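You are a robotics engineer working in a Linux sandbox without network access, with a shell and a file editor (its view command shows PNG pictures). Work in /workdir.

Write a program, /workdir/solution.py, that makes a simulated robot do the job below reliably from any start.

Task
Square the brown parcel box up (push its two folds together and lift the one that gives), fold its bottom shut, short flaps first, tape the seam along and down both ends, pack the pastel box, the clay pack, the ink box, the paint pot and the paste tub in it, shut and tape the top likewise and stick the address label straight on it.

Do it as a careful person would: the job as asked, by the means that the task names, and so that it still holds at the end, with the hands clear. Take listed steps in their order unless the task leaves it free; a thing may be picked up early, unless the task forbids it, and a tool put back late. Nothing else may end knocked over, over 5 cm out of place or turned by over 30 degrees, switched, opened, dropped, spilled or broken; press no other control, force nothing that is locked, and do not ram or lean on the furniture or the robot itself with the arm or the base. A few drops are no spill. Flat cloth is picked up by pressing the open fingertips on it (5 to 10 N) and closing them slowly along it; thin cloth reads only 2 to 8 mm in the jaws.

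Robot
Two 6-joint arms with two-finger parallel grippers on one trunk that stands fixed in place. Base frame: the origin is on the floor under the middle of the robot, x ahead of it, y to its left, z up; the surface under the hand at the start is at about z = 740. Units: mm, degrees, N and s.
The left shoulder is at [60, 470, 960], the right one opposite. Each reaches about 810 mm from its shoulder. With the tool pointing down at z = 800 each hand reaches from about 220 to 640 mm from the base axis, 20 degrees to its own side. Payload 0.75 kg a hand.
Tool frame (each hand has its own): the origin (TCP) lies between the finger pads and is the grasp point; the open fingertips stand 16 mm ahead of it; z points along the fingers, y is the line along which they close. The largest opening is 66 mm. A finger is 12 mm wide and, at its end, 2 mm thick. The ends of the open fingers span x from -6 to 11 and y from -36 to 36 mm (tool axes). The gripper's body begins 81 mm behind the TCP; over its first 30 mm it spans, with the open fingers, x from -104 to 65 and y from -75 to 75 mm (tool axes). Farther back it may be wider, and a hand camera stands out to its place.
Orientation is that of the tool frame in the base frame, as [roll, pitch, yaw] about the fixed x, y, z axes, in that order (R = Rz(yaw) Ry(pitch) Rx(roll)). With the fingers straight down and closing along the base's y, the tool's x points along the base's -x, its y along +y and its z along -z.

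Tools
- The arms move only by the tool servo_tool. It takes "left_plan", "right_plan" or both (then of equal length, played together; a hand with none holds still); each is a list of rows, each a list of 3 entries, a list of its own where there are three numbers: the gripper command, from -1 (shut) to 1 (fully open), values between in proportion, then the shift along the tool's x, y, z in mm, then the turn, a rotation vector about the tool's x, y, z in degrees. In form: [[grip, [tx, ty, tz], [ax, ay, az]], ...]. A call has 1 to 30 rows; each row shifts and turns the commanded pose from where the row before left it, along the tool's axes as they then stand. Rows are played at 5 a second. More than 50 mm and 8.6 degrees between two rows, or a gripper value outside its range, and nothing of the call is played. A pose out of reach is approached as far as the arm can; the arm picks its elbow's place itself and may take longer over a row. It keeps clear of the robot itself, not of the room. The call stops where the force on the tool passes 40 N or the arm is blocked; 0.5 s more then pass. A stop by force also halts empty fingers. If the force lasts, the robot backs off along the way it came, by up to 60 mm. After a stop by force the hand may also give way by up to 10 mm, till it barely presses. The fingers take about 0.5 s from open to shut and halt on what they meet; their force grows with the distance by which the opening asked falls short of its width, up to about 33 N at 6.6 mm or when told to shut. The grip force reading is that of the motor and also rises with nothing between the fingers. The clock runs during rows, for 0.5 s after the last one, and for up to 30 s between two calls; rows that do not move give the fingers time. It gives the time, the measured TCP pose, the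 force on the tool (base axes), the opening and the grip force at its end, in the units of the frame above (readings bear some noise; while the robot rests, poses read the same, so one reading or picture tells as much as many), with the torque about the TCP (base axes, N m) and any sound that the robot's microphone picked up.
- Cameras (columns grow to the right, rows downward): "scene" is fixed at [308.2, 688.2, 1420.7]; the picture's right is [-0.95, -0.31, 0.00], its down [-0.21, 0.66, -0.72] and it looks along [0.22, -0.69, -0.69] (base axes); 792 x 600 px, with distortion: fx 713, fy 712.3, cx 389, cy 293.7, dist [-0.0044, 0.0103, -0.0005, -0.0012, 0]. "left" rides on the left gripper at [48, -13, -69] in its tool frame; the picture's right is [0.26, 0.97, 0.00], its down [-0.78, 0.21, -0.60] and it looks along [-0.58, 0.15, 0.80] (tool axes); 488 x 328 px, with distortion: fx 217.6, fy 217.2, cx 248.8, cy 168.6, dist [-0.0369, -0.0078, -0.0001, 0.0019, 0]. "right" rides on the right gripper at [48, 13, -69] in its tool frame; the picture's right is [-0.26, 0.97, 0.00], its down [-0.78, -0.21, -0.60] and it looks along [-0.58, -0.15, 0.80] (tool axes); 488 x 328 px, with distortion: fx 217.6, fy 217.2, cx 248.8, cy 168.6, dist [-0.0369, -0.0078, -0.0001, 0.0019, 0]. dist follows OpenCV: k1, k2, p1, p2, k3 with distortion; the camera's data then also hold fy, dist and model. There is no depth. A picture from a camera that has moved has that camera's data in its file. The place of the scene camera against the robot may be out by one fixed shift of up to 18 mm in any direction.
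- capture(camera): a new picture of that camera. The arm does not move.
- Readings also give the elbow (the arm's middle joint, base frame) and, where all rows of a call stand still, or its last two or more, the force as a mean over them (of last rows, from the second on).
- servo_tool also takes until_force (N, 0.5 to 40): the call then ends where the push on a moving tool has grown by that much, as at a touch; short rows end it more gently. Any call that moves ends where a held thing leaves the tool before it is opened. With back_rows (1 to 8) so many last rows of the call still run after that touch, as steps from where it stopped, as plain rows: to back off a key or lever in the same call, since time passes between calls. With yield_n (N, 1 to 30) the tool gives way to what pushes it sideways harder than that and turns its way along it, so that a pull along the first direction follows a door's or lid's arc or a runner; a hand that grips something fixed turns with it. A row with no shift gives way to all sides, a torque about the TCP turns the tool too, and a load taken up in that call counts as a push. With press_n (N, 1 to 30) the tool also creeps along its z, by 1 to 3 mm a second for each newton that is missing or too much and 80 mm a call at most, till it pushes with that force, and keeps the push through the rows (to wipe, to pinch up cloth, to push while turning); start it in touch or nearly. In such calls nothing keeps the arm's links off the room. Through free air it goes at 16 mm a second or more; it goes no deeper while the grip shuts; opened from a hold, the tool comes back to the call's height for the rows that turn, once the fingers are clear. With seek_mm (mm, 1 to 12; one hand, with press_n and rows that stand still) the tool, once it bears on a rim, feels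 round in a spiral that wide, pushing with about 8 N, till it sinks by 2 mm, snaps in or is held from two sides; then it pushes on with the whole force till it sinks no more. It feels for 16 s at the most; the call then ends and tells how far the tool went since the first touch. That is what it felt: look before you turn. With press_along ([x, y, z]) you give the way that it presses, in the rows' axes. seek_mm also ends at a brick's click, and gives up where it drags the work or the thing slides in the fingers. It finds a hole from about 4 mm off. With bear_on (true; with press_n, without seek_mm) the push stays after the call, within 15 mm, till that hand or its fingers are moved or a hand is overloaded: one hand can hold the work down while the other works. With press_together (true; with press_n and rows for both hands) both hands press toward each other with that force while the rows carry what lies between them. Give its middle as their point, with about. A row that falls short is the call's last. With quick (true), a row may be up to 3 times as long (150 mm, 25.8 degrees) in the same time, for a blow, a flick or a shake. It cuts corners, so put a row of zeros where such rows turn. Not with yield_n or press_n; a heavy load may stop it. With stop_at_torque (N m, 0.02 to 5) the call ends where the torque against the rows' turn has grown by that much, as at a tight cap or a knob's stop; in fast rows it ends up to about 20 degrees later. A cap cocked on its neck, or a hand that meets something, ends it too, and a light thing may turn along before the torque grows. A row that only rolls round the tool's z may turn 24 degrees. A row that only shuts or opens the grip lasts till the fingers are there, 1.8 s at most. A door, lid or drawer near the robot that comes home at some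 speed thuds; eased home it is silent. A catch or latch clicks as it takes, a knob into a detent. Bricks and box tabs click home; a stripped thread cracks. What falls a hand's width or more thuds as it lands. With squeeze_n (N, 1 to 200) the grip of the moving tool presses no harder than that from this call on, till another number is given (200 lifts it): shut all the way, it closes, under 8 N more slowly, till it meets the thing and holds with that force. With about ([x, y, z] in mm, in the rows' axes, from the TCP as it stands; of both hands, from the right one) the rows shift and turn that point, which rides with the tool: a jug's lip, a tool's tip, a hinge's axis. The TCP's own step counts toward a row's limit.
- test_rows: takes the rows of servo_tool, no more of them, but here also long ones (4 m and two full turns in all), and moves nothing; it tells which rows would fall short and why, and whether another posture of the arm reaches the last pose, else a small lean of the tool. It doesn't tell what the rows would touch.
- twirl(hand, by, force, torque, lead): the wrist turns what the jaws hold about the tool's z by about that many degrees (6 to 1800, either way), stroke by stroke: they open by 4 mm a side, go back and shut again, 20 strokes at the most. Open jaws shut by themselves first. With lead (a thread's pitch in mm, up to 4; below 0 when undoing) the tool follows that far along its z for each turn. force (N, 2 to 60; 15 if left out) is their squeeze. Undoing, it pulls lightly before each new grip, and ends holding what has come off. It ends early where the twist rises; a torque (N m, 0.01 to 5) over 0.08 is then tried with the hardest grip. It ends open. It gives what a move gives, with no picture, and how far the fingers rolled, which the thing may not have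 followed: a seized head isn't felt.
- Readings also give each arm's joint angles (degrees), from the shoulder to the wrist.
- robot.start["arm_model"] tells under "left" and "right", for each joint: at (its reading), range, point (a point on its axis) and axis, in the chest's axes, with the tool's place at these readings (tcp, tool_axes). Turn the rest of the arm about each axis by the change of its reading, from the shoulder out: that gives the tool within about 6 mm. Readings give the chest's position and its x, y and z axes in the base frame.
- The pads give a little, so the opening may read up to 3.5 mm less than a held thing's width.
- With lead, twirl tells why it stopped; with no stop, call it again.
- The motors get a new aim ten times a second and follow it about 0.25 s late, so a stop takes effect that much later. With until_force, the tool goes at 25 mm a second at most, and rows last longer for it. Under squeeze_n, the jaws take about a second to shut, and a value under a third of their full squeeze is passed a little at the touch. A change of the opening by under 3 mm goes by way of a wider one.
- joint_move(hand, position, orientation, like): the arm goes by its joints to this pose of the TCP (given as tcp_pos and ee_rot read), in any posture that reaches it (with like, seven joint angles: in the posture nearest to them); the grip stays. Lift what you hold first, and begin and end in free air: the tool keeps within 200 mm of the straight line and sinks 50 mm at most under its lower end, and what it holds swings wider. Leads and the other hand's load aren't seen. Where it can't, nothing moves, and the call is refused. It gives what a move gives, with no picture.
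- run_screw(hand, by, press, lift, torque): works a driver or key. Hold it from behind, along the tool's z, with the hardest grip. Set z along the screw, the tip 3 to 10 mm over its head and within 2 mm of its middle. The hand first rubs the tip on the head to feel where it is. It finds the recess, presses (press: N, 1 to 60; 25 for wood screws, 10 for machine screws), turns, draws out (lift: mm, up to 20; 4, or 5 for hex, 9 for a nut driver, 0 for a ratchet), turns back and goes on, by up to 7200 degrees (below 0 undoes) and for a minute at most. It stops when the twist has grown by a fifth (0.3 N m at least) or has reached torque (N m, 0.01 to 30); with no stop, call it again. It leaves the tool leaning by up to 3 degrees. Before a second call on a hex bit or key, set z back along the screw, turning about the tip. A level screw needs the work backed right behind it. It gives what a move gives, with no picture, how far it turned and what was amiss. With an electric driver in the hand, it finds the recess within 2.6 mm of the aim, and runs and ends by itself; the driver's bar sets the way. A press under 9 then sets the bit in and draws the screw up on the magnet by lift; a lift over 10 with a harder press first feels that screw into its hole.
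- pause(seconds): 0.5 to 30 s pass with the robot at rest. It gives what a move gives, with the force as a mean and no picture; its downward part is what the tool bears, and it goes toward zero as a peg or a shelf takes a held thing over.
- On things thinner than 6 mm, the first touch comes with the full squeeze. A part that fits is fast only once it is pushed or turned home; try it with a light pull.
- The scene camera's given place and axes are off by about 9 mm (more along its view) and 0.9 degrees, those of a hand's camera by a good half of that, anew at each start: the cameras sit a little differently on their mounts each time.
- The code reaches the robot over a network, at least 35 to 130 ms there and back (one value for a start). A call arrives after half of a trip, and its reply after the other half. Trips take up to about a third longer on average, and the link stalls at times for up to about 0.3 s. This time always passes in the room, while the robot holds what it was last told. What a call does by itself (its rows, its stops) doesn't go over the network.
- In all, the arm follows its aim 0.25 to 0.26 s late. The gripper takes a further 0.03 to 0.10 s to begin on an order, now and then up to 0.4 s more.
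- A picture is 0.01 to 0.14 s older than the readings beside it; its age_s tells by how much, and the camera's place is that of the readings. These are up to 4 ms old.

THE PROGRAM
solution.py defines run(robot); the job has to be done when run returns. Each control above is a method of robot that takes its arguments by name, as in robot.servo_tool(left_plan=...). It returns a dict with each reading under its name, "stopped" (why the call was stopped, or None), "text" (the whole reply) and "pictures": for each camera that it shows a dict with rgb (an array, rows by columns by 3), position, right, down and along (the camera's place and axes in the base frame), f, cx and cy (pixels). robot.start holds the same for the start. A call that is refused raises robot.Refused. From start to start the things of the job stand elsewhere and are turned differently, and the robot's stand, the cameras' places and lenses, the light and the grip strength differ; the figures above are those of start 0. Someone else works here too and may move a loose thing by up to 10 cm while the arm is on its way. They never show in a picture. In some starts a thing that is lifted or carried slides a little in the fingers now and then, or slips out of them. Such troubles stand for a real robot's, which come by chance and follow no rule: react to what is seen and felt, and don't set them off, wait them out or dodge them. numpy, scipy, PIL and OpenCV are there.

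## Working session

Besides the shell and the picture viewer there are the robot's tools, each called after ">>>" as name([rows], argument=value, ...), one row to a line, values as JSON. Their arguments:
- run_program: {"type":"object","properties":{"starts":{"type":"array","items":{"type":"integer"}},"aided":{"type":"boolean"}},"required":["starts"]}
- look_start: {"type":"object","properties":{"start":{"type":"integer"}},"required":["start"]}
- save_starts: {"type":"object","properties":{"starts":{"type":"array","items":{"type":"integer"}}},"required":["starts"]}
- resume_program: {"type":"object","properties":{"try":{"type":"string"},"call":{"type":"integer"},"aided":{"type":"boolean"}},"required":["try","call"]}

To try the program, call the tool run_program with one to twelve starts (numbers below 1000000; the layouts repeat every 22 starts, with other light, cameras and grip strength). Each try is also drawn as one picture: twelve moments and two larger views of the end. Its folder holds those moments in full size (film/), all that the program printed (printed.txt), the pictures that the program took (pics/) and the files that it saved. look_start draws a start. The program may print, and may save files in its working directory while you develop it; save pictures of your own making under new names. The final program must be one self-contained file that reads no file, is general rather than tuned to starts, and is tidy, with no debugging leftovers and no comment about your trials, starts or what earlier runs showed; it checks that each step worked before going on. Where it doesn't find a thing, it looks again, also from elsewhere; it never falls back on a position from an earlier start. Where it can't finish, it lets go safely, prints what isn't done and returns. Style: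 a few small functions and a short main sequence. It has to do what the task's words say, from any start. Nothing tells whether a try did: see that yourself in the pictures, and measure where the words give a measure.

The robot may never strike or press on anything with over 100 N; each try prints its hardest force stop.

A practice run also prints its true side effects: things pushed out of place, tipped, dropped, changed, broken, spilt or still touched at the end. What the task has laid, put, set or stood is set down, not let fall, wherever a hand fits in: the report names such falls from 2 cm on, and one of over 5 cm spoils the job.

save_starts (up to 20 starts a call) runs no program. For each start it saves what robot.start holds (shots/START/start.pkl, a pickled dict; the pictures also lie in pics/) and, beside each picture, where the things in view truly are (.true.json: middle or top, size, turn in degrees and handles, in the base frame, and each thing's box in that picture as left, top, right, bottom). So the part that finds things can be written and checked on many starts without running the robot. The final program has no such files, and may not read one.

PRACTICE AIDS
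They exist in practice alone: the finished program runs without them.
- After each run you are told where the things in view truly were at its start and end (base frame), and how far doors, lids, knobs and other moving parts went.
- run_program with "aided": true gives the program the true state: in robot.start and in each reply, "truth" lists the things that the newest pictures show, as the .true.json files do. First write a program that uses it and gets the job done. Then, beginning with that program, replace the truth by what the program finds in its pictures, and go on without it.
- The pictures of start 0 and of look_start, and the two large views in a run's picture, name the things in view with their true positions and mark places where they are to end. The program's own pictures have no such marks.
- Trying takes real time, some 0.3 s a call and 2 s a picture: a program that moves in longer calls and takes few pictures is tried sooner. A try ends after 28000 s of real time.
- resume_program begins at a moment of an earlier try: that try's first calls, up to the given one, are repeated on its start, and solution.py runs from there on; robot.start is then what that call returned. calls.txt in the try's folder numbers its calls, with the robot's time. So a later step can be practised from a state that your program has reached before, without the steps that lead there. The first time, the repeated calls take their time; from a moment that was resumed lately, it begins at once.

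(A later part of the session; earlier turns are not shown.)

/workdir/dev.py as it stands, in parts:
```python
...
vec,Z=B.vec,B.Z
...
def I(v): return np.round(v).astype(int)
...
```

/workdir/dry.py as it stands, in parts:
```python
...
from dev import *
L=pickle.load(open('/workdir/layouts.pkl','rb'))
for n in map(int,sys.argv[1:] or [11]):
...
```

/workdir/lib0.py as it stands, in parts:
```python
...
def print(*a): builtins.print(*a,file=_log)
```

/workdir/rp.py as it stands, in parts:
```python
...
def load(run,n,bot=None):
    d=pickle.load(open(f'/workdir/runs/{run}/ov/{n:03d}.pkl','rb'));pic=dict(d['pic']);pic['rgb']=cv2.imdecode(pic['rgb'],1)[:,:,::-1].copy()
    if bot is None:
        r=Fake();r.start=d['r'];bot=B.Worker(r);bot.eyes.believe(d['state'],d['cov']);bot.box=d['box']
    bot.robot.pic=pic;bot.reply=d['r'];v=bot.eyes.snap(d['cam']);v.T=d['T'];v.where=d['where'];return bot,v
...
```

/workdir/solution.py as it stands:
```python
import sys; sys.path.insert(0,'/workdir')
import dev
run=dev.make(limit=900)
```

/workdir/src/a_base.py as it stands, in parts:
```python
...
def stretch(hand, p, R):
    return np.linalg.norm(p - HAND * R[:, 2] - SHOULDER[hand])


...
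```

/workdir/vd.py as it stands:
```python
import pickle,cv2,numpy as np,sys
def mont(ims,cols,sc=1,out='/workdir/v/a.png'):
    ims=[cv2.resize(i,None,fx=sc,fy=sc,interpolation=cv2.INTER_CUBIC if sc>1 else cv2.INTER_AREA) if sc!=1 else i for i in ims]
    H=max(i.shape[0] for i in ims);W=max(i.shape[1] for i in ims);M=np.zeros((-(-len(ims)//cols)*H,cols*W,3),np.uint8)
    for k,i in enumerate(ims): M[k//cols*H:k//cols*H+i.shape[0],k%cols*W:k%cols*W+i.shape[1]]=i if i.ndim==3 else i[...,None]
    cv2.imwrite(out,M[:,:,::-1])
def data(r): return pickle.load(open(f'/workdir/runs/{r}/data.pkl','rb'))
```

```bash
cd /workdir; ls runs | tail -40; for r in 061 062 066 067; do echo "=== $r"; cat runs/${r}_*/solution.py; done
```

```text
060_start33
061_start33
062_start33
063_start33
064_start33
065_start33
066_start33
067_start33
068_start33
069_start33
070_start33
071_start33
072_start33
073_start33
074_start33
075_start33
076_start33
077_start33
078_start33
079_start33
080_start0
080_start12
080_start14
080_start2
080_start21
080_start33
080_start7
080_start9
081_start12
081_start2
081_start21
081_start9
082_start0
082_start12
082_start14
082_start15
082_start20
082_start21
082_start7
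082_start9
=== 061
import sys,time; sys.path.insert(0,'/workdir')
from common import *
def pinch(C,S,a,pitch,off=0,F=0):
    RL=S@frame([0,-cosd(pitch),-sind(pitch)],x=Z)@Rz(a);RR=Rz(-8)@frame([0,cosd(35),-sind(35)],x=Z);v=S[:,1];up=.5*Z*(F>0)
    return dict(left=tip(C+v*(83.4+off+6*sind(pitch)),RL,1,up-F*v),right=tip(C-v*(83.4+off+3),RR,-1,up+F*v))
@safe
def run(robot):
    b=Bot(robot,('060_start33',218));b.mem['H']=176
    A=b.A['right']
    def tg(tag):
        b.show(tag,'r');t=b.truth().get('red tape gun')
        if t: print('    gun',t['centre'],t['yaw'],t['tilt'])
    b.pic()
    S,P=standing(b,(428,-73,-38));print(P(0,0,0))
    C=P(-35,0,100)
    b.go(right=W(V(370,-250,1000),frame([0,.5,-1],x=Y),-1))
    b.go(**pinch(C+V(-10,0,90),S,0,40,off=30))
    b.move(**pinch(C,S,0,40,off=15));b.settle('left','right');b.show('at')
    b.move(**pinch(C,S,0,40,off=0),step=5);b.move(**pinch(C,S,0,40,F=8));b.pic();b.show('pinch')
    D=V(425,-25,740+165)
    b.move(**pinch(C+55*Z,S,0,40,F=8),step=15);b.pic();b.show('lift')
    S2=Rz(-28)
    b.move(**pinch(D,S2,0,0,F=8),step=15,turn=4);b.pic();b.show('level')
    for a in range(45,181,45):
        b.move(**path(lambda a:pinch(D,S2,a,0,F=8),[a-45],[a],6),turn=7.6);b.pic();b.show(a)
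    b.move(**pinch(D-40*Z,S2,180,35,F=8),step=15,turn=4);b.show('pitch')
    b.move(**pinch(D-96*Z,S2,180,35,F=8),step=8);b.pic();b.show('down')
    b.move(**pinch(D-96*Z,S2,180,35,off=25),step=8);b.move(**pinch(D+30*Z,S2,180,35,off=60));b.pic();b.show('free');print(b.truth().get('box'))
=== 062
import sys,time; sys.path.insert(0,'/workdir')
from common import *
R0=np.diag([1.,-1,-1])
GOODS={'pastel box':(100,52,22,12,180,(48,-20,126,27,-3)),'clay pack':(85,40,28,14,180,(-56,-28,47,31,4)),'ink box':(42,42,55,16,90,(-3,-49,90,20,0)),'paint pot':(40,40,46,16,15,(-33,46,-87,26,-3)),'paste tub':(46,46,36,14,15,(28,53,-105,30,0))}
@safe
def run(robot):
    b=Bot(robot,('061_start33',246));b.mem['H']=172
    S=Rz(-32);C=V(398.7,-9.3,740+60);S2=Rz(-25);D=V(382,26,800)
    b.move(**pinch(C+35*S[:,0],S,180,40,off=15));b.move(**pinch(C+35*S[:,0],S,180,40),step=5);b.move(**pinch(C+35*S[:,0],S,180,40,F=5))
    b.move(**pinch(D+35*S2[:,0]-8*Z,S2,180,40,F=5),step=10);b.move(**pinch(D+35*S2[:,0]-8*Z,S2,180,40,off=25),step=8);b.move(**pinch(D+160*Z,S2,180,40,off=50));b.pic();b.show('shifted')
    b.go(right=W(V(300,-330,1000),DOWN));b.go(left=W(V(330,330,1000),DOWN))
    if not b.robot.real: b.mem['T']['box'].update(centre=list(D+81.7*S2[:,1]),yaw=-25)
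    T=b.mem['T']
    for name,(l,w,h,depth,sym,(u,v,a,p,r)) in GOODS.items():
        b.pic();b.truth()
        t=T['box'];S=Rz(t['yaw']);O=V(*t['centre'][:2],740)-81.7*S[:,1];print('box',O,t['yaw'],t['tilt'])
        Rp=S@Rz(a)@Rx(r)@Ry(p)@R0;q1=ik('left',O+S@V(u,v,100),Rp)
        t=T[name];top=V(*t['centre'])+h/2*Z;C=[]
        for k in range(0,360,sym):
            R=Rz(t['yaw']+k)@Ry(p)@R0;g=top-depth*Z-14*R[:,2];q=ik('left',g+200*Z,R)
            if q is None or reach('left',g+200*Z,R)>595: continue
            cam=g+R@V(52,-13,-60);d=min([max(np.hypot(*(V(*T[n]['centre'])-cam)[:2])-45,cam[2]-T[n]['centre'][2]-GOODS[n][2]/2) for n in GOODS if n!=name])
            C.append((abs(q[5]-q1[5])/30-min(d,20)+100*(abs(q[5])>165)+100*(q[4]<15),k,R,g,d,q))
        _,k,R,g,d,q=min(C,key=lambda c:c[0]);print(name,k,d,q,q1)
        b.go(left=W(g+200*Z,R,1));b.move(left=W(g+90*Z));b.settle('left');b.pic('left');b.move(left=W(g),step=15);b.settle('left');b.grip('left',-1);b.show('grip','l')
        b.move(left=W(g+200*Z));b.pic();b.truth();pp,RR=b.pose('left');print('   in hand',(V(*T[name]['centre'])-pp)@RR,(top-h/2*Z-g)@R,T[name]['tilt'])
        at=lambda f,z:O+S@V(u*f,v*f,15+z+h-depth)-14*Rp[:,2]
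        b.move(left=W(g+225*Z));b.go(left=W(at(.6,180),reachable('left',at(.6,180),Rp)));b.settle('left');b.pic('left')
        b.move(left=[W(at(.6,130),reachable('left',at(.6,130),Rp)),W(at(.8,90),Rp),W(at(.9,50))],step=15);b.show('in','l');b.move(left=W(at(1,0)),step=8);b.settle('left',n=1);b.pic();b.pic('left');b.show('low','l');print('   ',(V(*T[name]['centre'])-O)@S-h/2*Z,T[name]['tilt'])
        b.grip('left',min(1,(w+12)/33-1));b.move(left=[W(at(.97,30)),W(at(.9,50)),W(at(.75,90)),W(at(.6,130),reachable('left',at(.6,130),Rp)),W(at(.6,175),reachable('left',at(.6,175),Rp))],step=15);b.pic('left');b.show('out','l');print('   ',(V(*T[name]['centre'])-O)@S-h/2*Z,T[name]['tilt'])
    b.go(left=W(V(330,330,1000),DOWN));b.pic();b.show('end')
=== 066
import sys,time; sys.path.insert(0,'/workdir')
from common import *
@safe
def run(robot):
    b=Bot(robot,('043_start33',87))
    S,P=standing(b,(419,-60,-38))
    fold_short(b,S,P,172)
    S,P=standing(b,(419,-60,-38));print(P(0,0,0))
    fold_long(b,S,P,172)
=== 067
import sys,time; sys.path.insert(0,'/workdir')
from common import *
@safe
def run(robot):
    b=Bot(robot,('062_start33',390));b.mem['H']=172
    S,P=upright(b,(380,27,-23));print(P(0,0,0))
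    b.go(right=W(V(370,-250,1000),frame([0,.5,-1],x=Y),-1))
    shift(b,S,P,405,-20,-32)
    S,P=upright(b,(405,-20,-32));print(P(0,0,0))
    fold_short(b,S,P,91,most=106)
    S,P=upright(b,(405,-20,-32));print(P(0,0,0))
    fold_long(b,S,P,91)
```

```bash
cd /workdir; for r in 068 070 074 075 076 077 079; do echo "=== $r"; cat runs/${r}_*/solution.py; done; cat runs/075_*/printed.txt | cut -c1-170 | head -80; ls runs/075_start33 runs/075_start33/pics
```

```text
=== 068
import sys,time; sys.path.insert(0,'/workdir')
from common import *
@safe
def run(robot):
    b=Bot(robot,('067_start33',448));b.mem['H']=95
    S,P=upright(b,(397,-22,-32));print(P(0,0,0))
    take_gun(b)
    tape(b,S,P,91,46,-3,56)
    b.go(left=W(P(-230,20,160),lean(S,-45,0,0),1));b.pic('left')
=== 070
import sys,time; sys.path.insert(0,'/workdir')
from common import *
@safe
def run(robot):
    b=Bot(robot,('068_start33',463));b.mem['H']=95
    S,P=upright(b,(397,-22,-32));print(P(0,0,0))
    tape(b,S,P,91,34,-5,62)
    b.go(left=W(P(-230,20,160),lean(S,-45,0,0),1));b.pic('left')
=== 074
import sys,time; sys.path.insert(0,'/workdir')
from common import *
@safe
def run(robot):
    b=Bot(robot,('067_start33',448));b.mem['H']=95
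    S,P=upright(b,(397,-22,-32));print(P(0,0,0))
    take_gun(b)
    tape(b,S,P,91,66,-5,62,5)
    b.go(left=W(P(-230,20,160),lean(S,-45,0,0),1));b.pic('left')
=== 075
import sys,time; sys.path.insert(0,'/workdir')
from common import *
@safe
def run(robot):
    b=Bot(robot,('074_start33',463));b.mem['H']=95
    S,P=upright(b,(397,-22,-32));print(P(0,0,0))
    tape(b,S,P,91)
    b.go(left=W(P(-230,20,160),lean(S,-45,0,0),1));b.pic('left')
=== 076
import sys,time; sys.path.insert(0,'/workdir')
from common import *
@safe
def run(robot):
    b=Bot(robot,('075_start33',529));b.mem['H']=95
    S,P=upright(b,(400,-27,-32));print(P(0,0,0))
    b.go(left=W(V(400,250,1000),DOWN))
    return_gun(b)
    b.go(left=look('left',V(640,120,930),V(830,60,830),12));b.pic('left')
    b.go(left=W(V(400,250,1000),DOWN))
    b.go(right=look('right',V(540,-200,980),V(650,-180,815),15));b.pic('right')
    b.go(right=look('right',V(560,-330,870),V(650,-180,800),15));b.pic('right');b.pic()
    print(b.truth().get('address label'),b.truth().get('label feeder'))
=== 077
import sys,time; sys.path.insert(0,'/workdir')
from common import *
@safe
def run(robot):
    b=Bot(robot,('076_start33',545));b.mem['H']=95
    S,P=upright(b,(400,-27,-32));print(P(0,0,0))
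    def tg(tag):
        b.pic();b.pic('right');b.show(tag,'r');t=b.truth().get('address label');p,R=b.pose('right')
        if t: print('   ',t['centre'],t['size'],t['yaw'],t['tilt'],t['foot_top_z'])
    d=X;e=V(622,-180,815);pitch=20
    R=frame(d*cosd(pitch)-Z*sind(pitch),y=-Z)
    b.go(right=W(V(480,-260,1000),R,-.3))
    b.move(right=[W(e-60*d+45*Z,R),W(e-45*d+8*Z)]);b.settle('right');tg('before')
    b.move(right=W(e+5*Z+1*d),step=8);b.settle('right');tg('in')
    b.grip('right',-1);tg('grip')
    b.move(right=W(e-15*d+12*Z),step=5);tg('pull')
    b.move(right=W(e-50*d+25*Z),step=8);tg('pull')
    b.move(right=W(e-110*d+60*Z),step=10);tg('pull')
    b.move(right=W(e-140*d+140*Z),step=20);tg('free')
    R=frame(S[:,0]*cosd(25)-Z*sind(25),y=-Z)
    b.go(right=W(P(-57,-41,190),R));tg('above')
=== 079
import sys,time; sys.path.insert(0,'/workdir')
from common import *
@safe
def run(robot):
    b=Bot(robot,('077_start33',573));b.mem['H']=95
    S,P=upright(b,(400,-27,-32));print(P(0,0,0));O=P(0,0,95);h=95;u_=S[:,0]
    def tg(tag):
        b.pic();b.show(tag);t=b.truth().get('address label')
        if t: print('   ',(V(*t['centre'])-O)@S,t['size'],t['yaw'],t['tilt'],t['foot_top_z'],{k:v for k,v in t.items() if k not in('centre','size','yaw','tilt','foot_top_z','name','box')})
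    v=-39
    RL=lean(S,-20,38,60)
    b.move(right=W(P(-33,v,h+80)),step=10);b.settle('right');tg('hang')
    b.go(left=tip(P(20,50,h+90),RL,-1))
    b.move(right=W(P(-35,v,h+60)),step=5);tg('touch')
    b.move(right=W(P(-46,v,h+40)),step=5);tg('lower')
    b.move(left=tip(P(42,v,h+25),RL));b.move(left=tip(P(42,v,h-4),RL,F=-4*Z),step=6);tg('press')
    b.move(right=W(P(-56,v,h+16)),step=5);tg('lower')
    b.move(left=tip(P(-5,v,h-4),RL),step=8);tg('wipe')
    b.grip('right',-.6);tg('open')
    b.move(right=W(P(-70,v,h+14)),step=4);tg('back')
    b.move(right=W(P(-100,v,h+20)),step=6);tg('back')
    b.move(right=W(P(-130,v-30,h+80)));tg('away')
    b.move(left=tip(P(-50,v,h-4),RL),step=8);tg('wipe')
    b.move(left=tip(P(-50,v,h+60),RL,F=0*Z));b.pic('left');tg('done')
runs/075_start33:
calls.txt
film
film.png
log.txt
pics
printed.txt
solution.py
state.pkl

runs/075_start33/pics:
539_right.json
539_right.png
542_scene.json
542_scene.png
544_scene.json
544_scene.png
545_left.json
545_left.png
547_scene.json
547_scene.png
548_left.json
548_left.png
554_scene.json
554_scene.png
563_scene.json
563_scene.png
564_left.json
564_left.png
570_scene.json
570_scene.png
571_left.json
571_left.png
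579_scene.json
579_scene.png
583_scene.json
583_scene.png
586_scene.json
586_scene.png
589_scene.json
589_scene.png
595_scene.json
595_scene.png
601_scene.json
601_scene.png
603_scene.json
603_scene.png
605_left.json
605_left.png
```

```bash
cd /workdir; cat rp.py mont.py; cat runs/082_start0/log.txt | cut -c1-200 | tail -60
```

```text
"""offline replay of saved views"""
from dev import *
from vd import mont
class Fake:
    def capture(s,camera): return {'pictures':{camera:s.pic}}
def load(run,n,bot=None):
    d=pickle.load(open(f'/workdir/runs/{run}/ov/{n:03d}.pkl','rb'));pic=dict(d['pic']);pic['rgb']=cv2.imdecode(pic['rgb'],1)[:,:,::-1].copy()
    if bot is None:
        r=Fake();r.start=d['r'];bot=B.Worker(r);bot.eyes.believe(d['state'],d['cov']);bot.box=d['box']
    bot.robot.pic=pic;bot.reply=d['r'];v=bot.eyes.snap(d['cam']);v.T=d['T'];v.where=d['where'];return bot,v
def views(run,where=None):
    out=[]
    for f in sorted(glob.glob(f'/workdir/runs/{run}/ov/*.pkl')):
        d=pickle.load(open(f,'rb'));out.append((int(f[-7:-4]),d['cam'],d['where']))
    return out
import sys,cv2,numpy as np,glob,os
# mont.py out cols scale files...
out,cols,sc=sys.argv[1],int(sys.argv[2]),float(sys.argv[3])
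ims=[]
for f in sys.argv[4:]:
    crop=None
    if ':' in f: f,c=f.split(':'); crop=[int(x) for x in c.split(',')]
    im=cv2.imread(f)
    if crop: im=im[crop[1]:crop[3],crop[0]:crop[2]]
    im=cv2.resize(im,None,fx=sc,fy=sc,interpolation=cv2.INTER_CUBIC if sc>1 else cv2.INTER_AREA)
    cv2.putText(im,os.path.basename(f)[:-4],(4,14),0,0.5,(0,255,255),1)
    ims.append(im)
H=max(i.shape[0] for i in ims);W=max(i.shape[1] for i in ims)
rows=-(-len(ims)//cols)
M=np.zeros((rows*H,cols*W,3),np.uint8)
for k,i in enumerate(ims): M[k//cols*H:k//cols*H+i.shape[0],k%cols*W:k%cols*W+i.shape[1]]=i
cv2.imwrite(out,M)
#49 crack_open:14 t121 r:[441 -261 848] e[3 0 6] F[1 -3 -3] w0 l:[452 96 740] e[4 -1 8] F[0 2 10] w0 | box[457 -27 745] y-92 t1 lw42
#50 crack_open:14 t123 r:[441 -237 871] e[2 0 5] F[1 -2 -3] w0 l:[452 96 740] e[4 -1 7] F[-3 4 10] w0 | box[457 -28 745] y-92 t1 lw54
#51 crack_open:14 t124 r:[441 -213 887] e[1 0 6] F[0 -2 -3] w0 l:[452 96 740] e[4 -1 7] F[-2 4 10] w0 | box[456 -28 745] y-93 t1 lw64
#52 crack_open:15 t127 r:[437 -311 868] e[0 2 5] F[5 0 -2] w0 l:[452 96 740] e[4 -1 8] F[-2 3 10] w0 | box[457 -27 742] y-93 t0 lw14
#53 crack_open:16 t129 l:[448 122 895] e[0 2 5] F[0 0 -2] w0 r:[437 -311 948] e[0 2 6] F[0 1 -2] w0 | box[457 -27 742] y-93 t0 lw14
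#54 look:2 t136 l:[442 49 990] e[2 2 9] F[5 -5 1] w66 r:[432 -225 1003] e[-1 0 7] F[4 3 0] w66 | box[457 -27 742] y-93 t0 lw14
#55 look:2 t138 l:[424 23 1028] e[2 2 8] F[4 -5 0] w66 r:[422 -200 1026] e[-1 1 7] F[4 4 0] w66 | box[457 -27 742] y-93 t0 lw14
 fit LYING_BOX #57 left ok q0.54 n109 s32 x[452.7 -27.7 -1.9 14.4] err[-4.3 -0.7 1.1 0.3] 4.7s
 fit LYING_BOX #58 right ok q0.59 n109 s37 x[452.8 -26.4 -2.1 14.8] err[-4.2 0.6 0.9 0.7] 3.2s
== open_box2 #58 real 182
#59 bend_over:9 t151 l:[312 -49 914] e[2 1 7] F[-1 1 1] w0 r:[436 -314 905] e[1 3 4] F[-4 0 -1] w0 | box[457 -27 742] y-93 t0 lw14
#60 bend_over:9 t152 l:[307 -51 911] e[1 1 6] F[0 3 2] w0 r:[435 -318 902] e[1 3 4] F[-3 0 0] w0 | box[457 -27 742] y-93 t0 lw14
#61 bend_over:10 t153 l:[313 -80 775] e[4 -2 10] F[-1 4 3] w0 r:[436 -309 764] e[2 4 7] F[1 0 0] w0 | box[457 -27 742] y-93 t0 lw14
#62 bend_over:11 t154 l:[310 -80 766] e[1 -2 1] F[1 -1 1] w0 r:[435 -312 756] e[1 2 -1] F[0 0 1] w0 | box[457 -27 742] y-93 t0 lw14
#63 bend_over:11 t155 l:[309 -77 764] e[0 1 0] F[1 -5 -4] w0 r:[433 -314 757] e[-1 -1 0] F[3 2 -3] w0 | box[457 -27 742] y-93 t0 lw14
 WARN bend_over:12 {'left stand': (0 1)}
#64 bend_over:12 t157 l:[340 -90 748] e[-1 -5 10] F[-3 5 11] w0 | box[461 -30 742] y-92 t0 lw13
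#65 bend_over:13 t158 r:[436 -296 760] e[1 6 4] F[-3 -4 4] w0 | box[461 -28 742] y-92 t0 lw13
#66 bend_over:14 t165 r:[443 -89 881] e[0 3 8] F[-5 -4 0] w0 | box[460 -26 742] y-91 t0 lw112
#67 bend_over:14 t166 r:[444 -61 868] e[0 5 9] F[-4 -6 0] w0 | box[460 -26 742] y-91 t0 lw123
#68 bend_over:15 t169 r:[439 -222 867] e[1 5 7] F[4 2 -1] w0 | box[460 -26 742] y-91 t0 lw107
#69 bend_over:16 t173 r:[436 -291 966] e[0 0 9] F[2 0 -3] w0 l:[288 -2 971] e[0 0 6] F[0 -6 0] w0 | box[461 -25 742] y-91 t0 lw54
#70 look:2 t180 l:[418 24 1025] e[0 1 9] F[0 -1 -3] w66 r:[424 -200 1024] e[0 0 7] F[4 2 0] w66 | box[461 -25 742] y-91 t0 lw54
#71 look:2 t181 l:[424 26 1029] e[1 2 9] F[0 -1 -3] w66 r:[422 -198 1027] e[-1 0 7] F[4 3 -1] w66 | box[461 -25 742] y-91 t0 lw54
 fit LYING_BOX #73 left ok q0.60 n129 s44 x[457.3 -23.5 -1.1 56.4] err[-3.7 1.5 -0.1 2. ] 2.9s
 fit LYING_BOX #74 right ok q0.64 n95 s36 x[457.7 -25.2 -1.1 56.2] err[-3.3 -0.2 -0.1 1.8] 2.2s
== stand #74 real 216
#75 stand_up:7 t195 l:[345 304 1026] e[-1 2 6] F[4 -2 1] w66 r:[340 -156 946] e[0 2 7] F[0 1 1] w66 | box[461 -25 742] y-91 t0 lw54
#76 stand_up:7 t196 l:[320 331 1029] e[0 1 5] F[4 -1 1] w66 r:[323 -119 966] e[0 0 7] F[0 0 2] w66 | box[461 -25 742] y-91 t0 lw54
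#77 stand_up:8 t197 r:[324 -116 897] e[1 4 8] F[0 1 1] w66 | box[461 -25 742] y-91 t0 lw54
#78 stand_up:9 t199 r:[376 -106 881] e[2 5 8] F[-1 -1 1] w66 | box[461 -25 742] y-91 t0 lw54
#79 stand_up:10 t200 r:[376 -106 893] e[2 5 10] F[1 3 -3] w66 | box[461 -25 742] y-91 t0 lw54
#80 pinch_flap:1 t201 r:[377 -106 894] e[3 4 11] F[1 2 0] w3 | box[458 -16 753] y-93 t7 bb-10 lw49
#81 stand_up:12 t202 r:[365 -109 947] e[0 2 6] F[0 0 -3] w2 | box[411 -45 781] y-93 t19 lw62
#82 stand_up:14 t209 r:[387 -131 989] e[-1 0 7] F[4 4 -1] w2 | box[430 47 947] y-180 t108 lw68
#83 stand_up:16 t211 r:[381 -112 960] e[-3 8 17] F[-5 -3 8] w2 | box[424 51 877] y-180 t94 lw68
#84 stand_up:17 t212 r:[384 -117 951] e[0 3 9] F[-2 -1 1] w53 | box[422 55 866] y-179 t90 lw67
#85 stand_up:18 t213 r:[370 -128 1038] e[1 -2 9] F[1 2 -2] w53 | box[422 55 866] y-179 t90 lw67
#86 look:2 t218 l:[359 119 1071] e[0 2 5] F[0 0 2] w66 r:[357 -201 1072] e[-1 0 6] F[3 1 0] w66 | box[422 55 866] y-179 t90 lw67
 fit STANDING_BOX #88 left ok q0.68 n157 s66 x[390.8 -20. 1.2 67.1] err[-0.8 0.8 0.2 -0. ] 4.1s
 fit STANDING_BOX #89 right ok q0.80 n139 s76 x[391.5 -21.3 1.3 67.2] err[-0. -0.5 0.3 0.1] 1.9s
== square #89 real 246
#90 shear:5 t229 l:[341 68 1046] e[1 2 7] F[-4 5 -3] w53 r:[348 -110 1046] e[-2 0 8] F[-2 -4 -2] w52 | box[422 55 866] y-179 t90 lw67
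#91 shear:6 t230 l:[342 67 1040] e[1 0 0] F[-4 6 -3] w53 r:[351 -111 1039] e[1 0 1] F[-2 -4 -1] w52 | box[422 55 866] y-179 t90 lw67
#92 shear:6 t231 r:[350 -111 1038] e[1 0 0] F[4 5 2] w52 | box[422 55 866] y-179 t90 lw67
#93 shear:7 t233 l:[342 57 949] e[1 0 4] F[0 -1 2] w53 r:[364 -101 949] e[-1 0 4] F[0 0 2] w52 | box[422 55 866] y-179 t90 lw67
#94 pinch_flap:1 t234 l:[342 56 947] e[1 -1 2] F[2 -3 6] w2 | box[422 52 866] y-179 t90 fb-4 lw67
#95 pinch_flap:1 t235 r:[366 -103 945] e[1 -2 0] F[-1 -1 2] w2 | box[422 54 866] y-178 t90 bb-4 fb-4 lw67
#96 shear:10 t236 l:[343 58 978] e[2 1 4] F[1 0 -4] w2 r:[365 -102 977] e[0 -1 2] F[0 0 -3] w2 | box[424 54 898] y-179 t89 bb-6 fb-4 lw66
#97 shear:12 t242 l:[320 68 979] e[3 2 5] F[-4 6 -1] w2 r:[407 -107 979] e[1 -1 5] F[5 4 0] w2 | box[401 62 899] y-180 t89 bb-6 fb-4 lw91
#98 shear:13 t243 l:[320 67 979] e[3 2 5] F[0 1 -1] w54 | box[417 65 908] y180 t92 bb-4 lw86
#99 shear:14 t245 l:[320 197 1040] e[0 -1 6] F[4 -4 3] w54 | box[427 64 909] y180 t92 bb-4 lw82
#100 shear:16 t248 r:[361 -124 977] e[0 0 7] F[4 4 -1] w2 | box[482 -4 906] y142 t93 bb-4 lw81
#101 shear:17 t249 r:[362 -122 948] e[0 2 7] F[0 0 1] w2 | box[483 -2 877] y142 t93 bb-4 lw81
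#102 shear:18 t250 r:[362 -122 946] e[0 2 6] F[-2 -2 0] w53 | box[483 0 866] y142 t90 lw80
#103 shear:19 t251 r:[348 -123 1037] e[-1 0 8] F[1 -1 -2] w53 | box[483 0 866] y142 t90 lw80
#104 look:2 t256 l:[360 105 1072] e[-1 1 7] F[4 -2 0] w66 r:[359 -214 1072] e[-1 0 7] F[3 0 0] w66 | box[483 0 866] y142 t90 lw80
 fit STANDING_BOX #106 left ok q0.70 n191 s85 x[422.3 -49.7 -38.1 80.8] err[0.2 4.7 -0.1 1. ] 3.0s
 fit STANDING_BOX #107 right ok q0.82 n138 s77 x[420.9 -52.1 -38.3 81.2] err[-1.2 2.4 -0.3 1.4] 1.8s
== done [0.2 -0.6 0.6 -0.6 -0.3 0.8 0.2 -1. -2.8 1.5 -0.4 0.8] [0. -0. 0.1 0.5 -0.6 2.4 0.4 -3.2 -0.4 -3.6 -5.8 7.8]
```

```bash
cd /workdir; cat runs/075_*/log.txt | cut -c1-170 | head -80; python mont.py v/a.png 3 0.8 runs/075_start33/pics/{544_scene,545_left,548_left,564_left,595_scene,603_scene}.png
```

```text
[397.7 -21.3 740. ]
#466 near roller [135.   2.  35.] true [136.   1.  25.] off [0. 0. 0.] tilt 91 w 22.3 box [441.0, 48.0, 787.0] -32.0
   RO [207.4 -28.   14.5] 48
#469 near roller [142.   1.  28.] true [140.   0.  29.] off [-1. -1. -3.] tilt 90 w 22.3 box [441.0, 48.0, 787.0] -32.0
   RO [206.2 -30.7  15.5] 48
#472 near roller [141.   2.  24.] true [139.   2.  24.] off [-1. -2. -5.] tilt 90 w 22.3 box [441.0, 48.0, 787.0] -32.0
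#475 at roller [129.  -4. -47.] true [138.  -4. -50.] off [-9. -0. -4.] tilt 90 w 22.3 box [441.0, 48.0, 787.0] -32.0
  #476 heard: rip
#476 wall roller [117.   7. -38.] true [139.   9. -45.] off [ 0. -4. -8.] tilt 91 w 22.3 box [441.0, 48.0, 787.0] -32.0
#477 wall roller [111.   3. -44.] true [134.   3. -52.] off [ 0. -6. -9.] tilt 91 w 23.3 box [441.0, 48.0, 787.0] -32.0
  #479 heard: rip
#479 up roller [111.  -0. -36.] true [132.   0. -43.] off [ 0. -6. -8.] tilt 91 w 23.3 box [441.0, 48.0, 787.0] -32.0
  #480 heard: rip
#480 up roller [110.  -2. -24.] true [131.  -0. -30.] off [ 0. -5. -7.] tilt 91 w 23.4 box [441.0, 48.0, 787.0] -32.0
#481 -12 roller [110.  -7. -17.] true [124.  -6. -20.] off [ 0. -5. -7.] tilt 90 w 23.4 box [441.0, 48.0, 787.0] -32.0
#482 -8 roller [110.  -8. -13.] true [123.  -7. -16.] off [ 0. -5. -7.] tilt 90 w 23.4 box [441.0, 48.0, 787.0] -32.0
#483 -4 roller [110.  -7.  -8.] true [124.  -6. -11.] off [ 0. -5. -7.] tilt 90 w 23.4 box [441.0, 48.0, 787.0] -32.0
#484 0 roller [103.  -4.   0.] true [117.  -5.  -3.] off [ 0. -5. -7.] tilt 90 w 23.3 box [441.0, 48.0, 787.0] -32.0
#485 4 roller [101.  -3.   6.] true [115.  -4.   2.] off [ 0. -5. -7.] tilt 90 w 23.1 box [441.0, 48.0, 787.0] -32.0
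#486 8 roller [82. -1.  8.] true [95. -2.  1.] off [ 0. -5. -7.] tilt 90 w 21.9 box [441.0, 48.0, 787.0] -32.0
  #489 heard: rip
#489 landed roller [80.  2.  2.] true [95.  2. -5.] off [ 0. -5. -7.] tilt 91 w 21.9 box [441.0, 48.0, 787.0] -32.0
#490 top roller [ 90. -12.   3.] true [ 99. -13.  -2.] off [-2.  2.  0.] tilt 88 w 21.9 box [441.0, 48.0, 787.0] -32.0
#491 top roller [81. -7.  3.] true [83. -8.  0.] off [-6.  6.  0.] tilt 88 w 21.9 box [441.0, 48.0, 787.0] -32.0
  #492 heard: rip, rip
#492 top roller [59. -1.  3.] true [52. -4.  4.] off [-7.  7.  0.] tilt 88 w 21.9 box [441.0, 48.0, 787.0] -32.0
#493 top roller [43. -0.  4.] true [32. -2.  5.] off [-7.  7.  0.] tilt 88 w 21.9 box [441.0, 48.0, 787.0] -32.0
  #496 heard: rip
  #499 heard: rip
#499 top roller [4. 1. 4.] true [-17.  -2.   8.] off [-5.  6.  0.] tilt 88 w 21.9 box [442.0, 47.0, 787.0] -32.0
  #500 heard: rip
#500 top roller [-23.  -1.   3.] true [-43.  -4.   8.] off [-4.  6.  0.] tilt 88 w 21.9 box [442.0, 47.0, 787.0] -32.0
  #501 heard: rip
#501 top roller [-54.  -1.   3.] true [-73.  -4.   8.] off [-3.  7.  0.] tilt 88 w 21.9 box [442.0, 47.0, 787.0] -32.0
  #502 heard: rip
#502 top roller [-80.   1.   3.] true [-101.   -1.    8.] off [-3.  7.  0.] tilt 88 w 21.9 box [442.0, 47.0, 787.0] -32.0
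  #504 heard: rip
#504 -88 roller [-98.  -1.   3.] true [-126.   -3.   10.] off [-3.  7.  0.] tilt 88 w 21.9 box [442.0, 47.0, 787.0] -32.0
#505 -96 roller [-100.   -0.    3.] true [-128.   -0.   10.] off [-3.  7.  0.] tilt 89 w 21.9 box [442.0, 47.0, 787.0] -32.0
#506 -104 roller [-114.   -2.   -2.] true [-141.   -3.    5.] off [-3.  7.  0.] tilt 88 w 21.9 box [442.0, 47.0, 787.0] -32.0
#510 turned roller [-119.    7.    9.] true [-256.   12.   -9.] off [0. 0. 0.] tilt 93 w 21.9 box [443.0, 46.0, 787.0] -32.0
#513 round roller [-120.    4.  -17.] true [-266.    9.  -41.] off [ -2.  -7. -12.] tilt 93 w 21.9 box [443.0, 46.0, 787.0] -32.0
#514 at roller [-116.    0.  -27.] true [-261.    4.  -49.] off [  2.  -7. -10.] tilt 93 w 21.9 box [443.0, 46.0, 787.0] -32.0
#515 wall roller [-112.    1.  -14.] true [-259.    8.  -41.] off [  0.  -7. -15.] tilt 94 w 22.3 box [443.0, 46.0, 787.0] -32.0
  #516 heard: rip, rip
#516 wall roller [-109.    0.  -19.] true [-258.    8.  -48.] off [  0.  -8. -18.] tilt 94 w 22.6 box [443.0, 46.0, 787.0] -32.0
#517 wall roller [-107.    2.  -29.] true [-257.    9.  -59.] off [  0.  -9. -20.] tilt 95 w 22.4 box [443.0, 46.0, 787.0] -32.0
  #518 heard: rip, snap, rip
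#518 wall roller [-107.    2.  -44.] true [-256.   10.  -74.] off [  0. -10. -20.] tilt 95 w 22.4 box [443.0, 46.0, 787.0] -32.0
  #520 heard: rip
#520 50 roller [-102.    0.  -48.] true [-240.    5.  -70.] off [  0. -10. -19.] tilt 94 w 23.1 box [443.0, 46.0, 787.0] -32.0
  #521 heard: snap
#521 44 roller [-103.   -0.  -49.] true [-225.    2.  -62.] off [  0. -10. -18.] tilt 93 w 23.1 box [443.0, 46.0, 787.0] -32.0
#527 free roller [   4. -150.   72.] true [   1. -152.   68.] off [0. 0. 0.] tilt 90 w 21.9 box [445.0, 42.0, 787.0] -32.0
```

View /workdir/v/a.png

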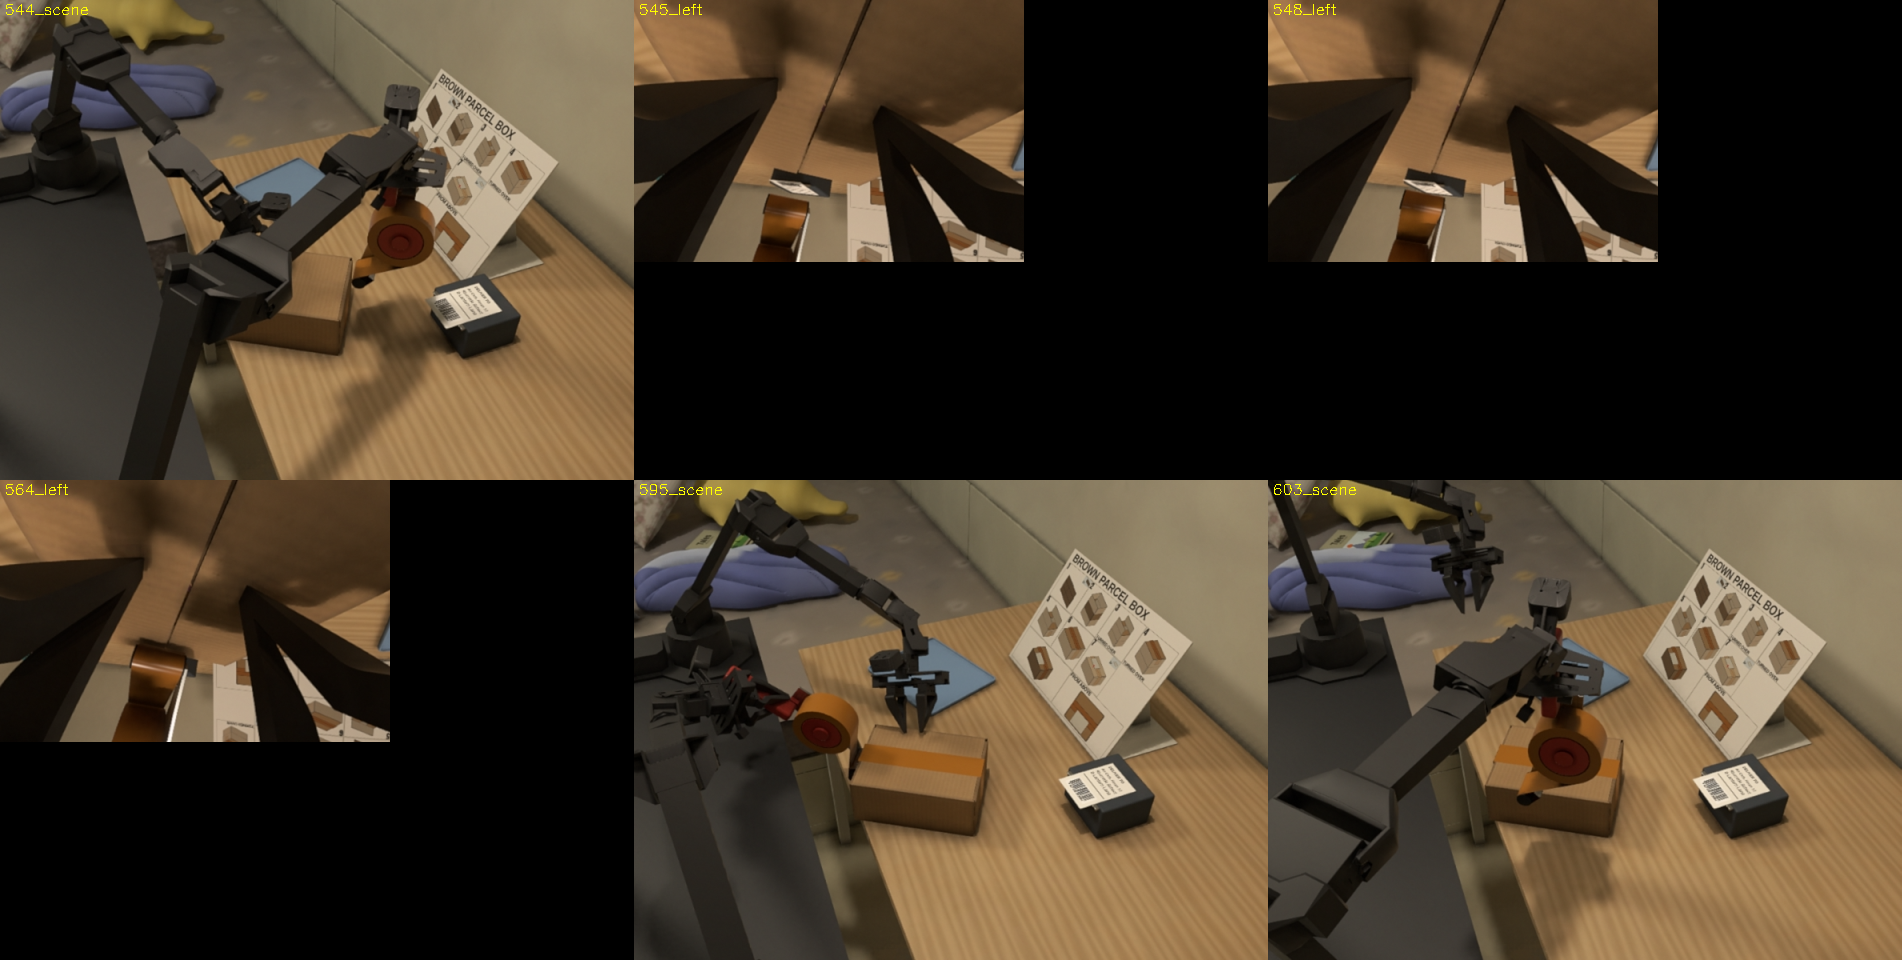

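```bash
cd /workdir; ls runs/074_start33/pics/*right.png runs/068_start33/pics/*right.png runs/060_start33/pics/*right.png runs/060_start33/pics/*left.png; python mont.py v/a.png 3 1.2 $(ls runs/074_start33/pics/*right.png | tail -2) runs/075_start33/pics/{545_left,548_left}.png runs/075_start33/pics/544_scene.png:400,60,700,380 runs/075_start33/pics/595_scene.png:80,180,480,440
```

```text
runs/068_start33/pics/527_right.png
runs/068_start33/pics/538_right.png
runs/074_start33/pics/528_right.png
runs/074_start33/pics/538_right.pngls: cannot access 'runs/060_start33/pics/*right.png': No such file or directory
ls: cannot access 'runs/060_start33/pics/*left.png': No such file or directory
```

View /workdir/v/a.png

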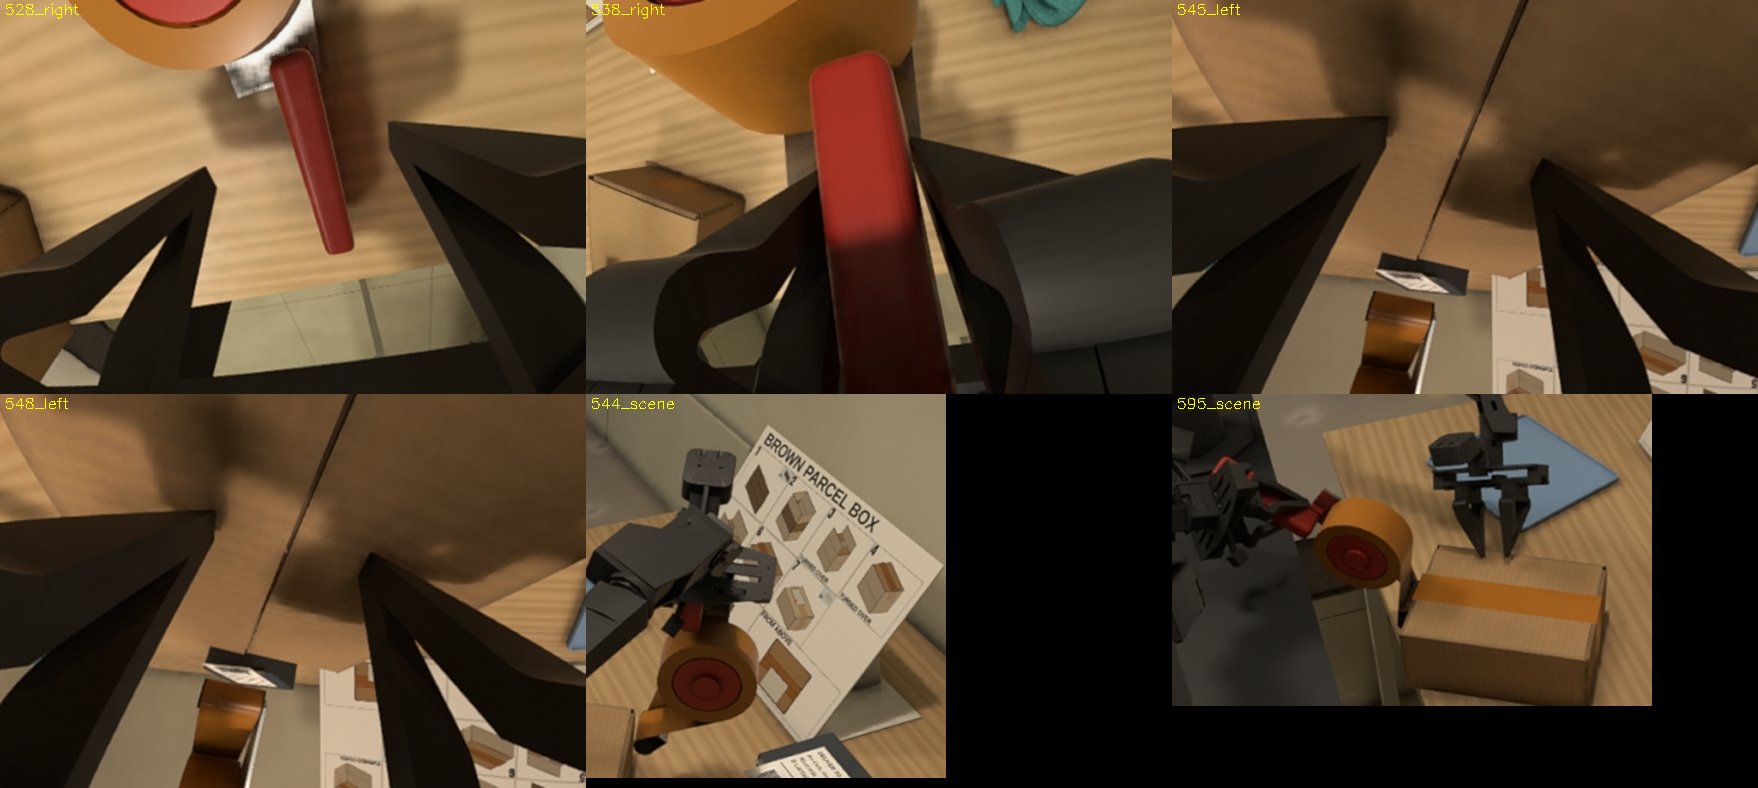

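```bash
cd /workdir; cat > t.py <<'E'
from dev import *
from build import *
L=pickle.load(open('layouts.pkl','rb'))
R0=np.diag([1.,-1,-1])
for n in range(22):
    T=L[n];o=f'{n:2d} '
    for g in GOODS:
        t=T[g.name];top=vec(*t['centre'])+g.size[2]/2*Z;best=[]
        for k in range(0,360,g.symmetry):
            R=Rz(t['yaw']+k)@Ry(g.tool[1])@R0;p=top-g.depth*Z-14*R[:,2];best.append(stretch('left',p,R))
        d=min(np.hypot(*(vec(*T[h.name]['centre'])-top)[:2]) for h in GOODS if h is not g)
        o+=f'| {I(top[:2])} s{min(best):.0f} d{d:.0f}'
    l=T['address label'];print(re.sub(' +',' ',o),'lab',I(l['centre'][:2]),round(l['yaw']+90))
print([k for k in L[0]]);print(L[0].get('blue tray') or [t for k,t in L[0].items() if 'tray' in k])
E
python t.py; cat runs/079_*/log.txt | cut -c1-220 | tail -22;  cat runs/077_*/log.txt | cut -c1-200 | head -8
```

```text
 0 | [565 349] s467 d91| [474 357] s370 d80| [399 329] s319 d80| [517 261] s409 d82| [437 242] s334 d82 lab [ 677 -245] -17
 1 | [410 336] s346 d92| [493 296] s430 d80| [573 296] s476 d80| [486 401] s338 d82| [567 391] s406 d82 lab [ 705 -191] 12
 2 | [557 370] s428 d92| [469 343] s333 d80| [411 288] s327 d80| [546 271] s432 d82| [480 223] s381 d82 lab [ 679 -230] 0
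 3 | [339 301] s307 d92| [409 242] s389 d81| [487 222] s426 d81| [429 345] s297 d82| [505 315] s365 d82 lab [ 617 -337] -10
 4 | [565 387] s465 d92| [592 299] s522 d80| [647 241] s563 d80| [664 376] s518 d82| [712 310] s564 d82 lab [ 715 -209] -4
 5 | [528 401] s401 d92| [439 378] s303 d80| [378 326] s284 d80| [512 302] s389 d82| [444 257] s332 d82 lab [ 682 -229] 6
 6 | [370 366] s327 d92| [421 290] s418 d80| [490 249] s411 d80| [468 384] s323 d82| [533 334] s386 d82 lab [ 679 -230] 0
 7 | [655 228] s635 d93| [610 309] s556 d80| [544 354] s429 d80| [555 219] s462 d81| [495 273] s372 d81 lab [ 721 -197] 4
 8 | [387 393] s292 d92| [406 303] s358 d80| [456 240] s390 d80| [485 373] s343 d82| [527 303] s389 d82 lab [ 692 -167] 22
 9 | [615 277] s584 d92| [563 353] s504 d80| [493 392] s371 d80| [517 258] s410 d82| [451 306] s317 d82 lab [ 691 -213] -11
10 | [539 251] s521 d92| [475 317] s448 d81| [399 345] s290 d81| [445 216] s368 d81| [373 253] s274 d81 lab [ 679 -230] 0
11 | [524 411] s383 d92| [508 320] s391 d80| [529 243] s473 d80| [607 355] s465 d82| [619 274] s486 d82 lab [ 679 -180] 0
12 | [510 388] s367 d92| [477 302] s360 d80| [484 222] s438 d80| [581 318] s449 d82| [578 236] s462 d82 lab [ 682 -255] 7
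13 | [453 247] s369 d91| [544 252] s443 d80| [614 291] s528 d80| [488 341] s354 d81| [563 371] s406 d81 lab [ 679 -180] 0
14 | [519 267] s435 d91| [610 259] s517 d80| [685 287] s598 d80| [568 355] s428 d81| [647 374] s488 d81 lab [ 679 -130] 0
15 | [418 248] s325 d92| [493 301] s356 d80| [532 371] s413 d80| [398 347] s267 d81| [446 412] s284 d81 lab [ 684 -272] -18
16 | [394 222] s334 d92| [450 295] s324 d80| [465 374] s344 d80| [346 309] s235 d81| [371 386] s217 d81 lab [ 679 -180] 0
17 | [516 298] s446 d92| [429 328] s352 d80| [349 320] s272 d80| [447 225] s365 d81| [366 226] s285 d81 lab [ 623 -315] -30
18 | [621 242] s600 d91| [575 321] s521 d80| [508 365] s392 d80| [522 230] s427 d82| [460 283] s335 d82 lab [ 694 -255] -12
19 | [452 281] s358 d92| [544 283] s438 d80| [615 320] s525 d80| [491 374] s348 d81| [567 401] s406 d81 lab [ 679 -230] 0
20 | [408 384] s281 d92| [389 294] s308 d81| [409 216] s376 d81| [490 325] s361 d81| [499 245] s386 d81 lab [ 687 -177] 28
21 | [458 379] s379 d91| [494 295] s452 d81| [555 242] s474 d81| [558 378] s413 d81| [612 318] s467 d81 lab [ 688 -206] 2
['brown parcel box', 'pastel box', 'brown parcel box inside', 'clay pack', 'ink box', 'paint pot', 'paste tub', 'address label', 'brown parcel box front bottom flap', 'brown parcel box left bottom flap', 'goods tray', 'brown parcel box back bottom flap', 'brown parcel box left wall', 'brown parcel box back wall', 'brown parcel box left top flap', 'brown parcel box front top flap']
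[{'name': 'goods tray', 'centre': [492.0, 316.0, 745.0], 'size': [210.0, 240.0, 11.0], 'yaw': -66.0, 'tilt': 0, 'foot_top_z': [740.0, 751.0], 'box': [146, -28, 331, 158]}]
    [  7.  -38.9  24. ] [76.0, 114.0, 0.0] -122.0 26 [835.0, 883.0] {}
#585 press t934 l:[419 -70 847] e[2 1 4] F[-1 0 4] w0 r:[341 -34 876] e[0 0 1] F[1 -4 0] w0 | box[444 44 787] y-32 t90 bb90 bt90 ft90 lt90 lw90 rt90 rw90
    [  4.8 -39.1  24. ] [76.0, 114.0, 0.0] -122.0 43 [835.0, 882.0] {}
#587 lower t937 l:[419 -70 846] e[2 1 3] F[-2 2 5] w0 r:[333 -29 854] e[0 0 3] F[-1 -3 2] w0 | box[444 44 787] y-32 t90 bb90 bt90 ft90 lt90 lw90 rt90 rw90
    [ -0.2 -38.7  13. ] [76.0, 114.0, 0.0] -122.0 14 [835.0, 860.0] {}
#589 wipe t939 l:[384 -43 849] e[7 2 6] F[6 -5 -1] w0 r:[330 -27 854] e[-3 2 2] F[-1 -5 0] w0 | box[443 44 787] y-32 t90 bt90 ft90 lt90 lw90 rt90 rw90
    [ -3.8 -38.6  12. ] [76.0, 114.0, 0.0] -122.0 13 [835.0, 860.0] {}
  WARN #590 {'arms': (-1, 1)}
#591 open t942 l:[382 -43 849] e[5 2 6] F[4 -3 -2] w0 r:[330 -27 853] e[-2 1 2] F[1 3 0] w13 | box[443 45 787] y-32 t90 bb90 bt90 ft90 lt90 lw90 rt90 rw90
    [ -4.7 -39.1  10. ] [76.0, 114.0, 0.0] -122.0 3 [835.0, 855.0] {}
  WARN #592 {'arms': (-1, 0)}
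#593 back t944 l:[382 -43 849] e[5 2 6] F[4 -4 -1] w0 r:[320 -20 851] e[0 1 2] F[-2 -7 1] w13 | box[443 45 787] y-32 t90 bb90 bt90 ft90 lt90 lw90 rt90 rw90
    [ -6.1 -38.8   6. ] [76.0, 114.0, 0.0] -122.0 6 [835.0, 848.0] {}
#595 back t946 l:[382 -43 849] e[4 3 6] F[3 -3 -2] w0 r:[296 -4 859] e[1 1 4] F[0 -8 1] w13 | box[443 45 787] y-32 t90 bt90 ft90 lt90 lw90 rt90 rw90
    [ -6.1 -38.8   0. ] [76.0, 114.0, 0.0] -122.0 0 [835.0, 836.0] {}
  WARN #596 {'right stand': (-9, 1)}
#597 away t948 l:[382 -43 849] e[4 2 6] F[3 -3 -2] w0 r:[254 -13 920] e[0 2 4] F[1 8 -2] w13 | box[443 45 787] y-32 t90 bt90 ft90 lt90 lw90 rt90 rw90
    [ -6.1 -38.8   0. ] [76.0, 114.0, 0.0] -122.0 0 [835.0, 836.0] {}
#599 wipe t951 l:[344 -19 847] e[5 2 4] F[4 -5 -1] w0 r:[254 -14 920] e[0 1 5] F[1 8 -2] w13 | box[442 45 787] y-32 t90 bb90 bt90 ft90 lt90 lw90 rt90 rw90
    [ -8.3 -39.    0. ] [76.0, 114.0, 0.0] -122.0 0 [835.0, 836.0] {}
#602 done t952 l:[342 -22 917] e[3 -1 10] F[-1 0 -3] w0 r:[254 -14 920] e[0 1 5] F[1 7 -2] w13 | box[442 45 787] y-32 t90 bb90 bt90 ft90 lt90 lw90 rt90 rw90
    [ -8.3 -39.    0. ] [76.0, 114.0, 0.0] -122.0 0 [835.0, 836.0] {}
[401.7 -27.3 740. ]
#551 before t899 r:[577 -180 824] e[0 0 0] F[4 3 -3] w23 | box[444 44 787] y-32 t90 bb90 bt90 ft90 lt90 lw90 rt90 rw90
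    [679.0, -180.0, 815.0] [76.0, 114.0, 0.0] -90.0 0 [814.0, 816.0]
#555 in t903 r:[623 -180 820] e[0 0 0] F[0 0 1] w23 | box[444 44 787] y-32 t90 bb90 bt90 ft90 lt90 lw90 rt90 rw90
    [679.0, -180.0, 815.0] [76.0, 114.0, 0.0] -90.0 0 [814.0, 816.0]
#558 grip t905 r:[623 -180 822] e[0 0 2] F[-1 0 6] w0 | box[444 44 787] y-32 t90 bb90 bt90 ft90 lt90 lw90 rt90 rw90
    [680.0, -180.0, 821.0] [76.0, 114.0, 0.0] -90.0 0 [815.0, 827.0]
#561 pull t907 r:[608 -179 828] e[1 1 1] F[5 4 -6] w0 | box[444 44 787] y-32 t90 bb90 bt90 ft90 lt90 lw90 rt90 rw90
```

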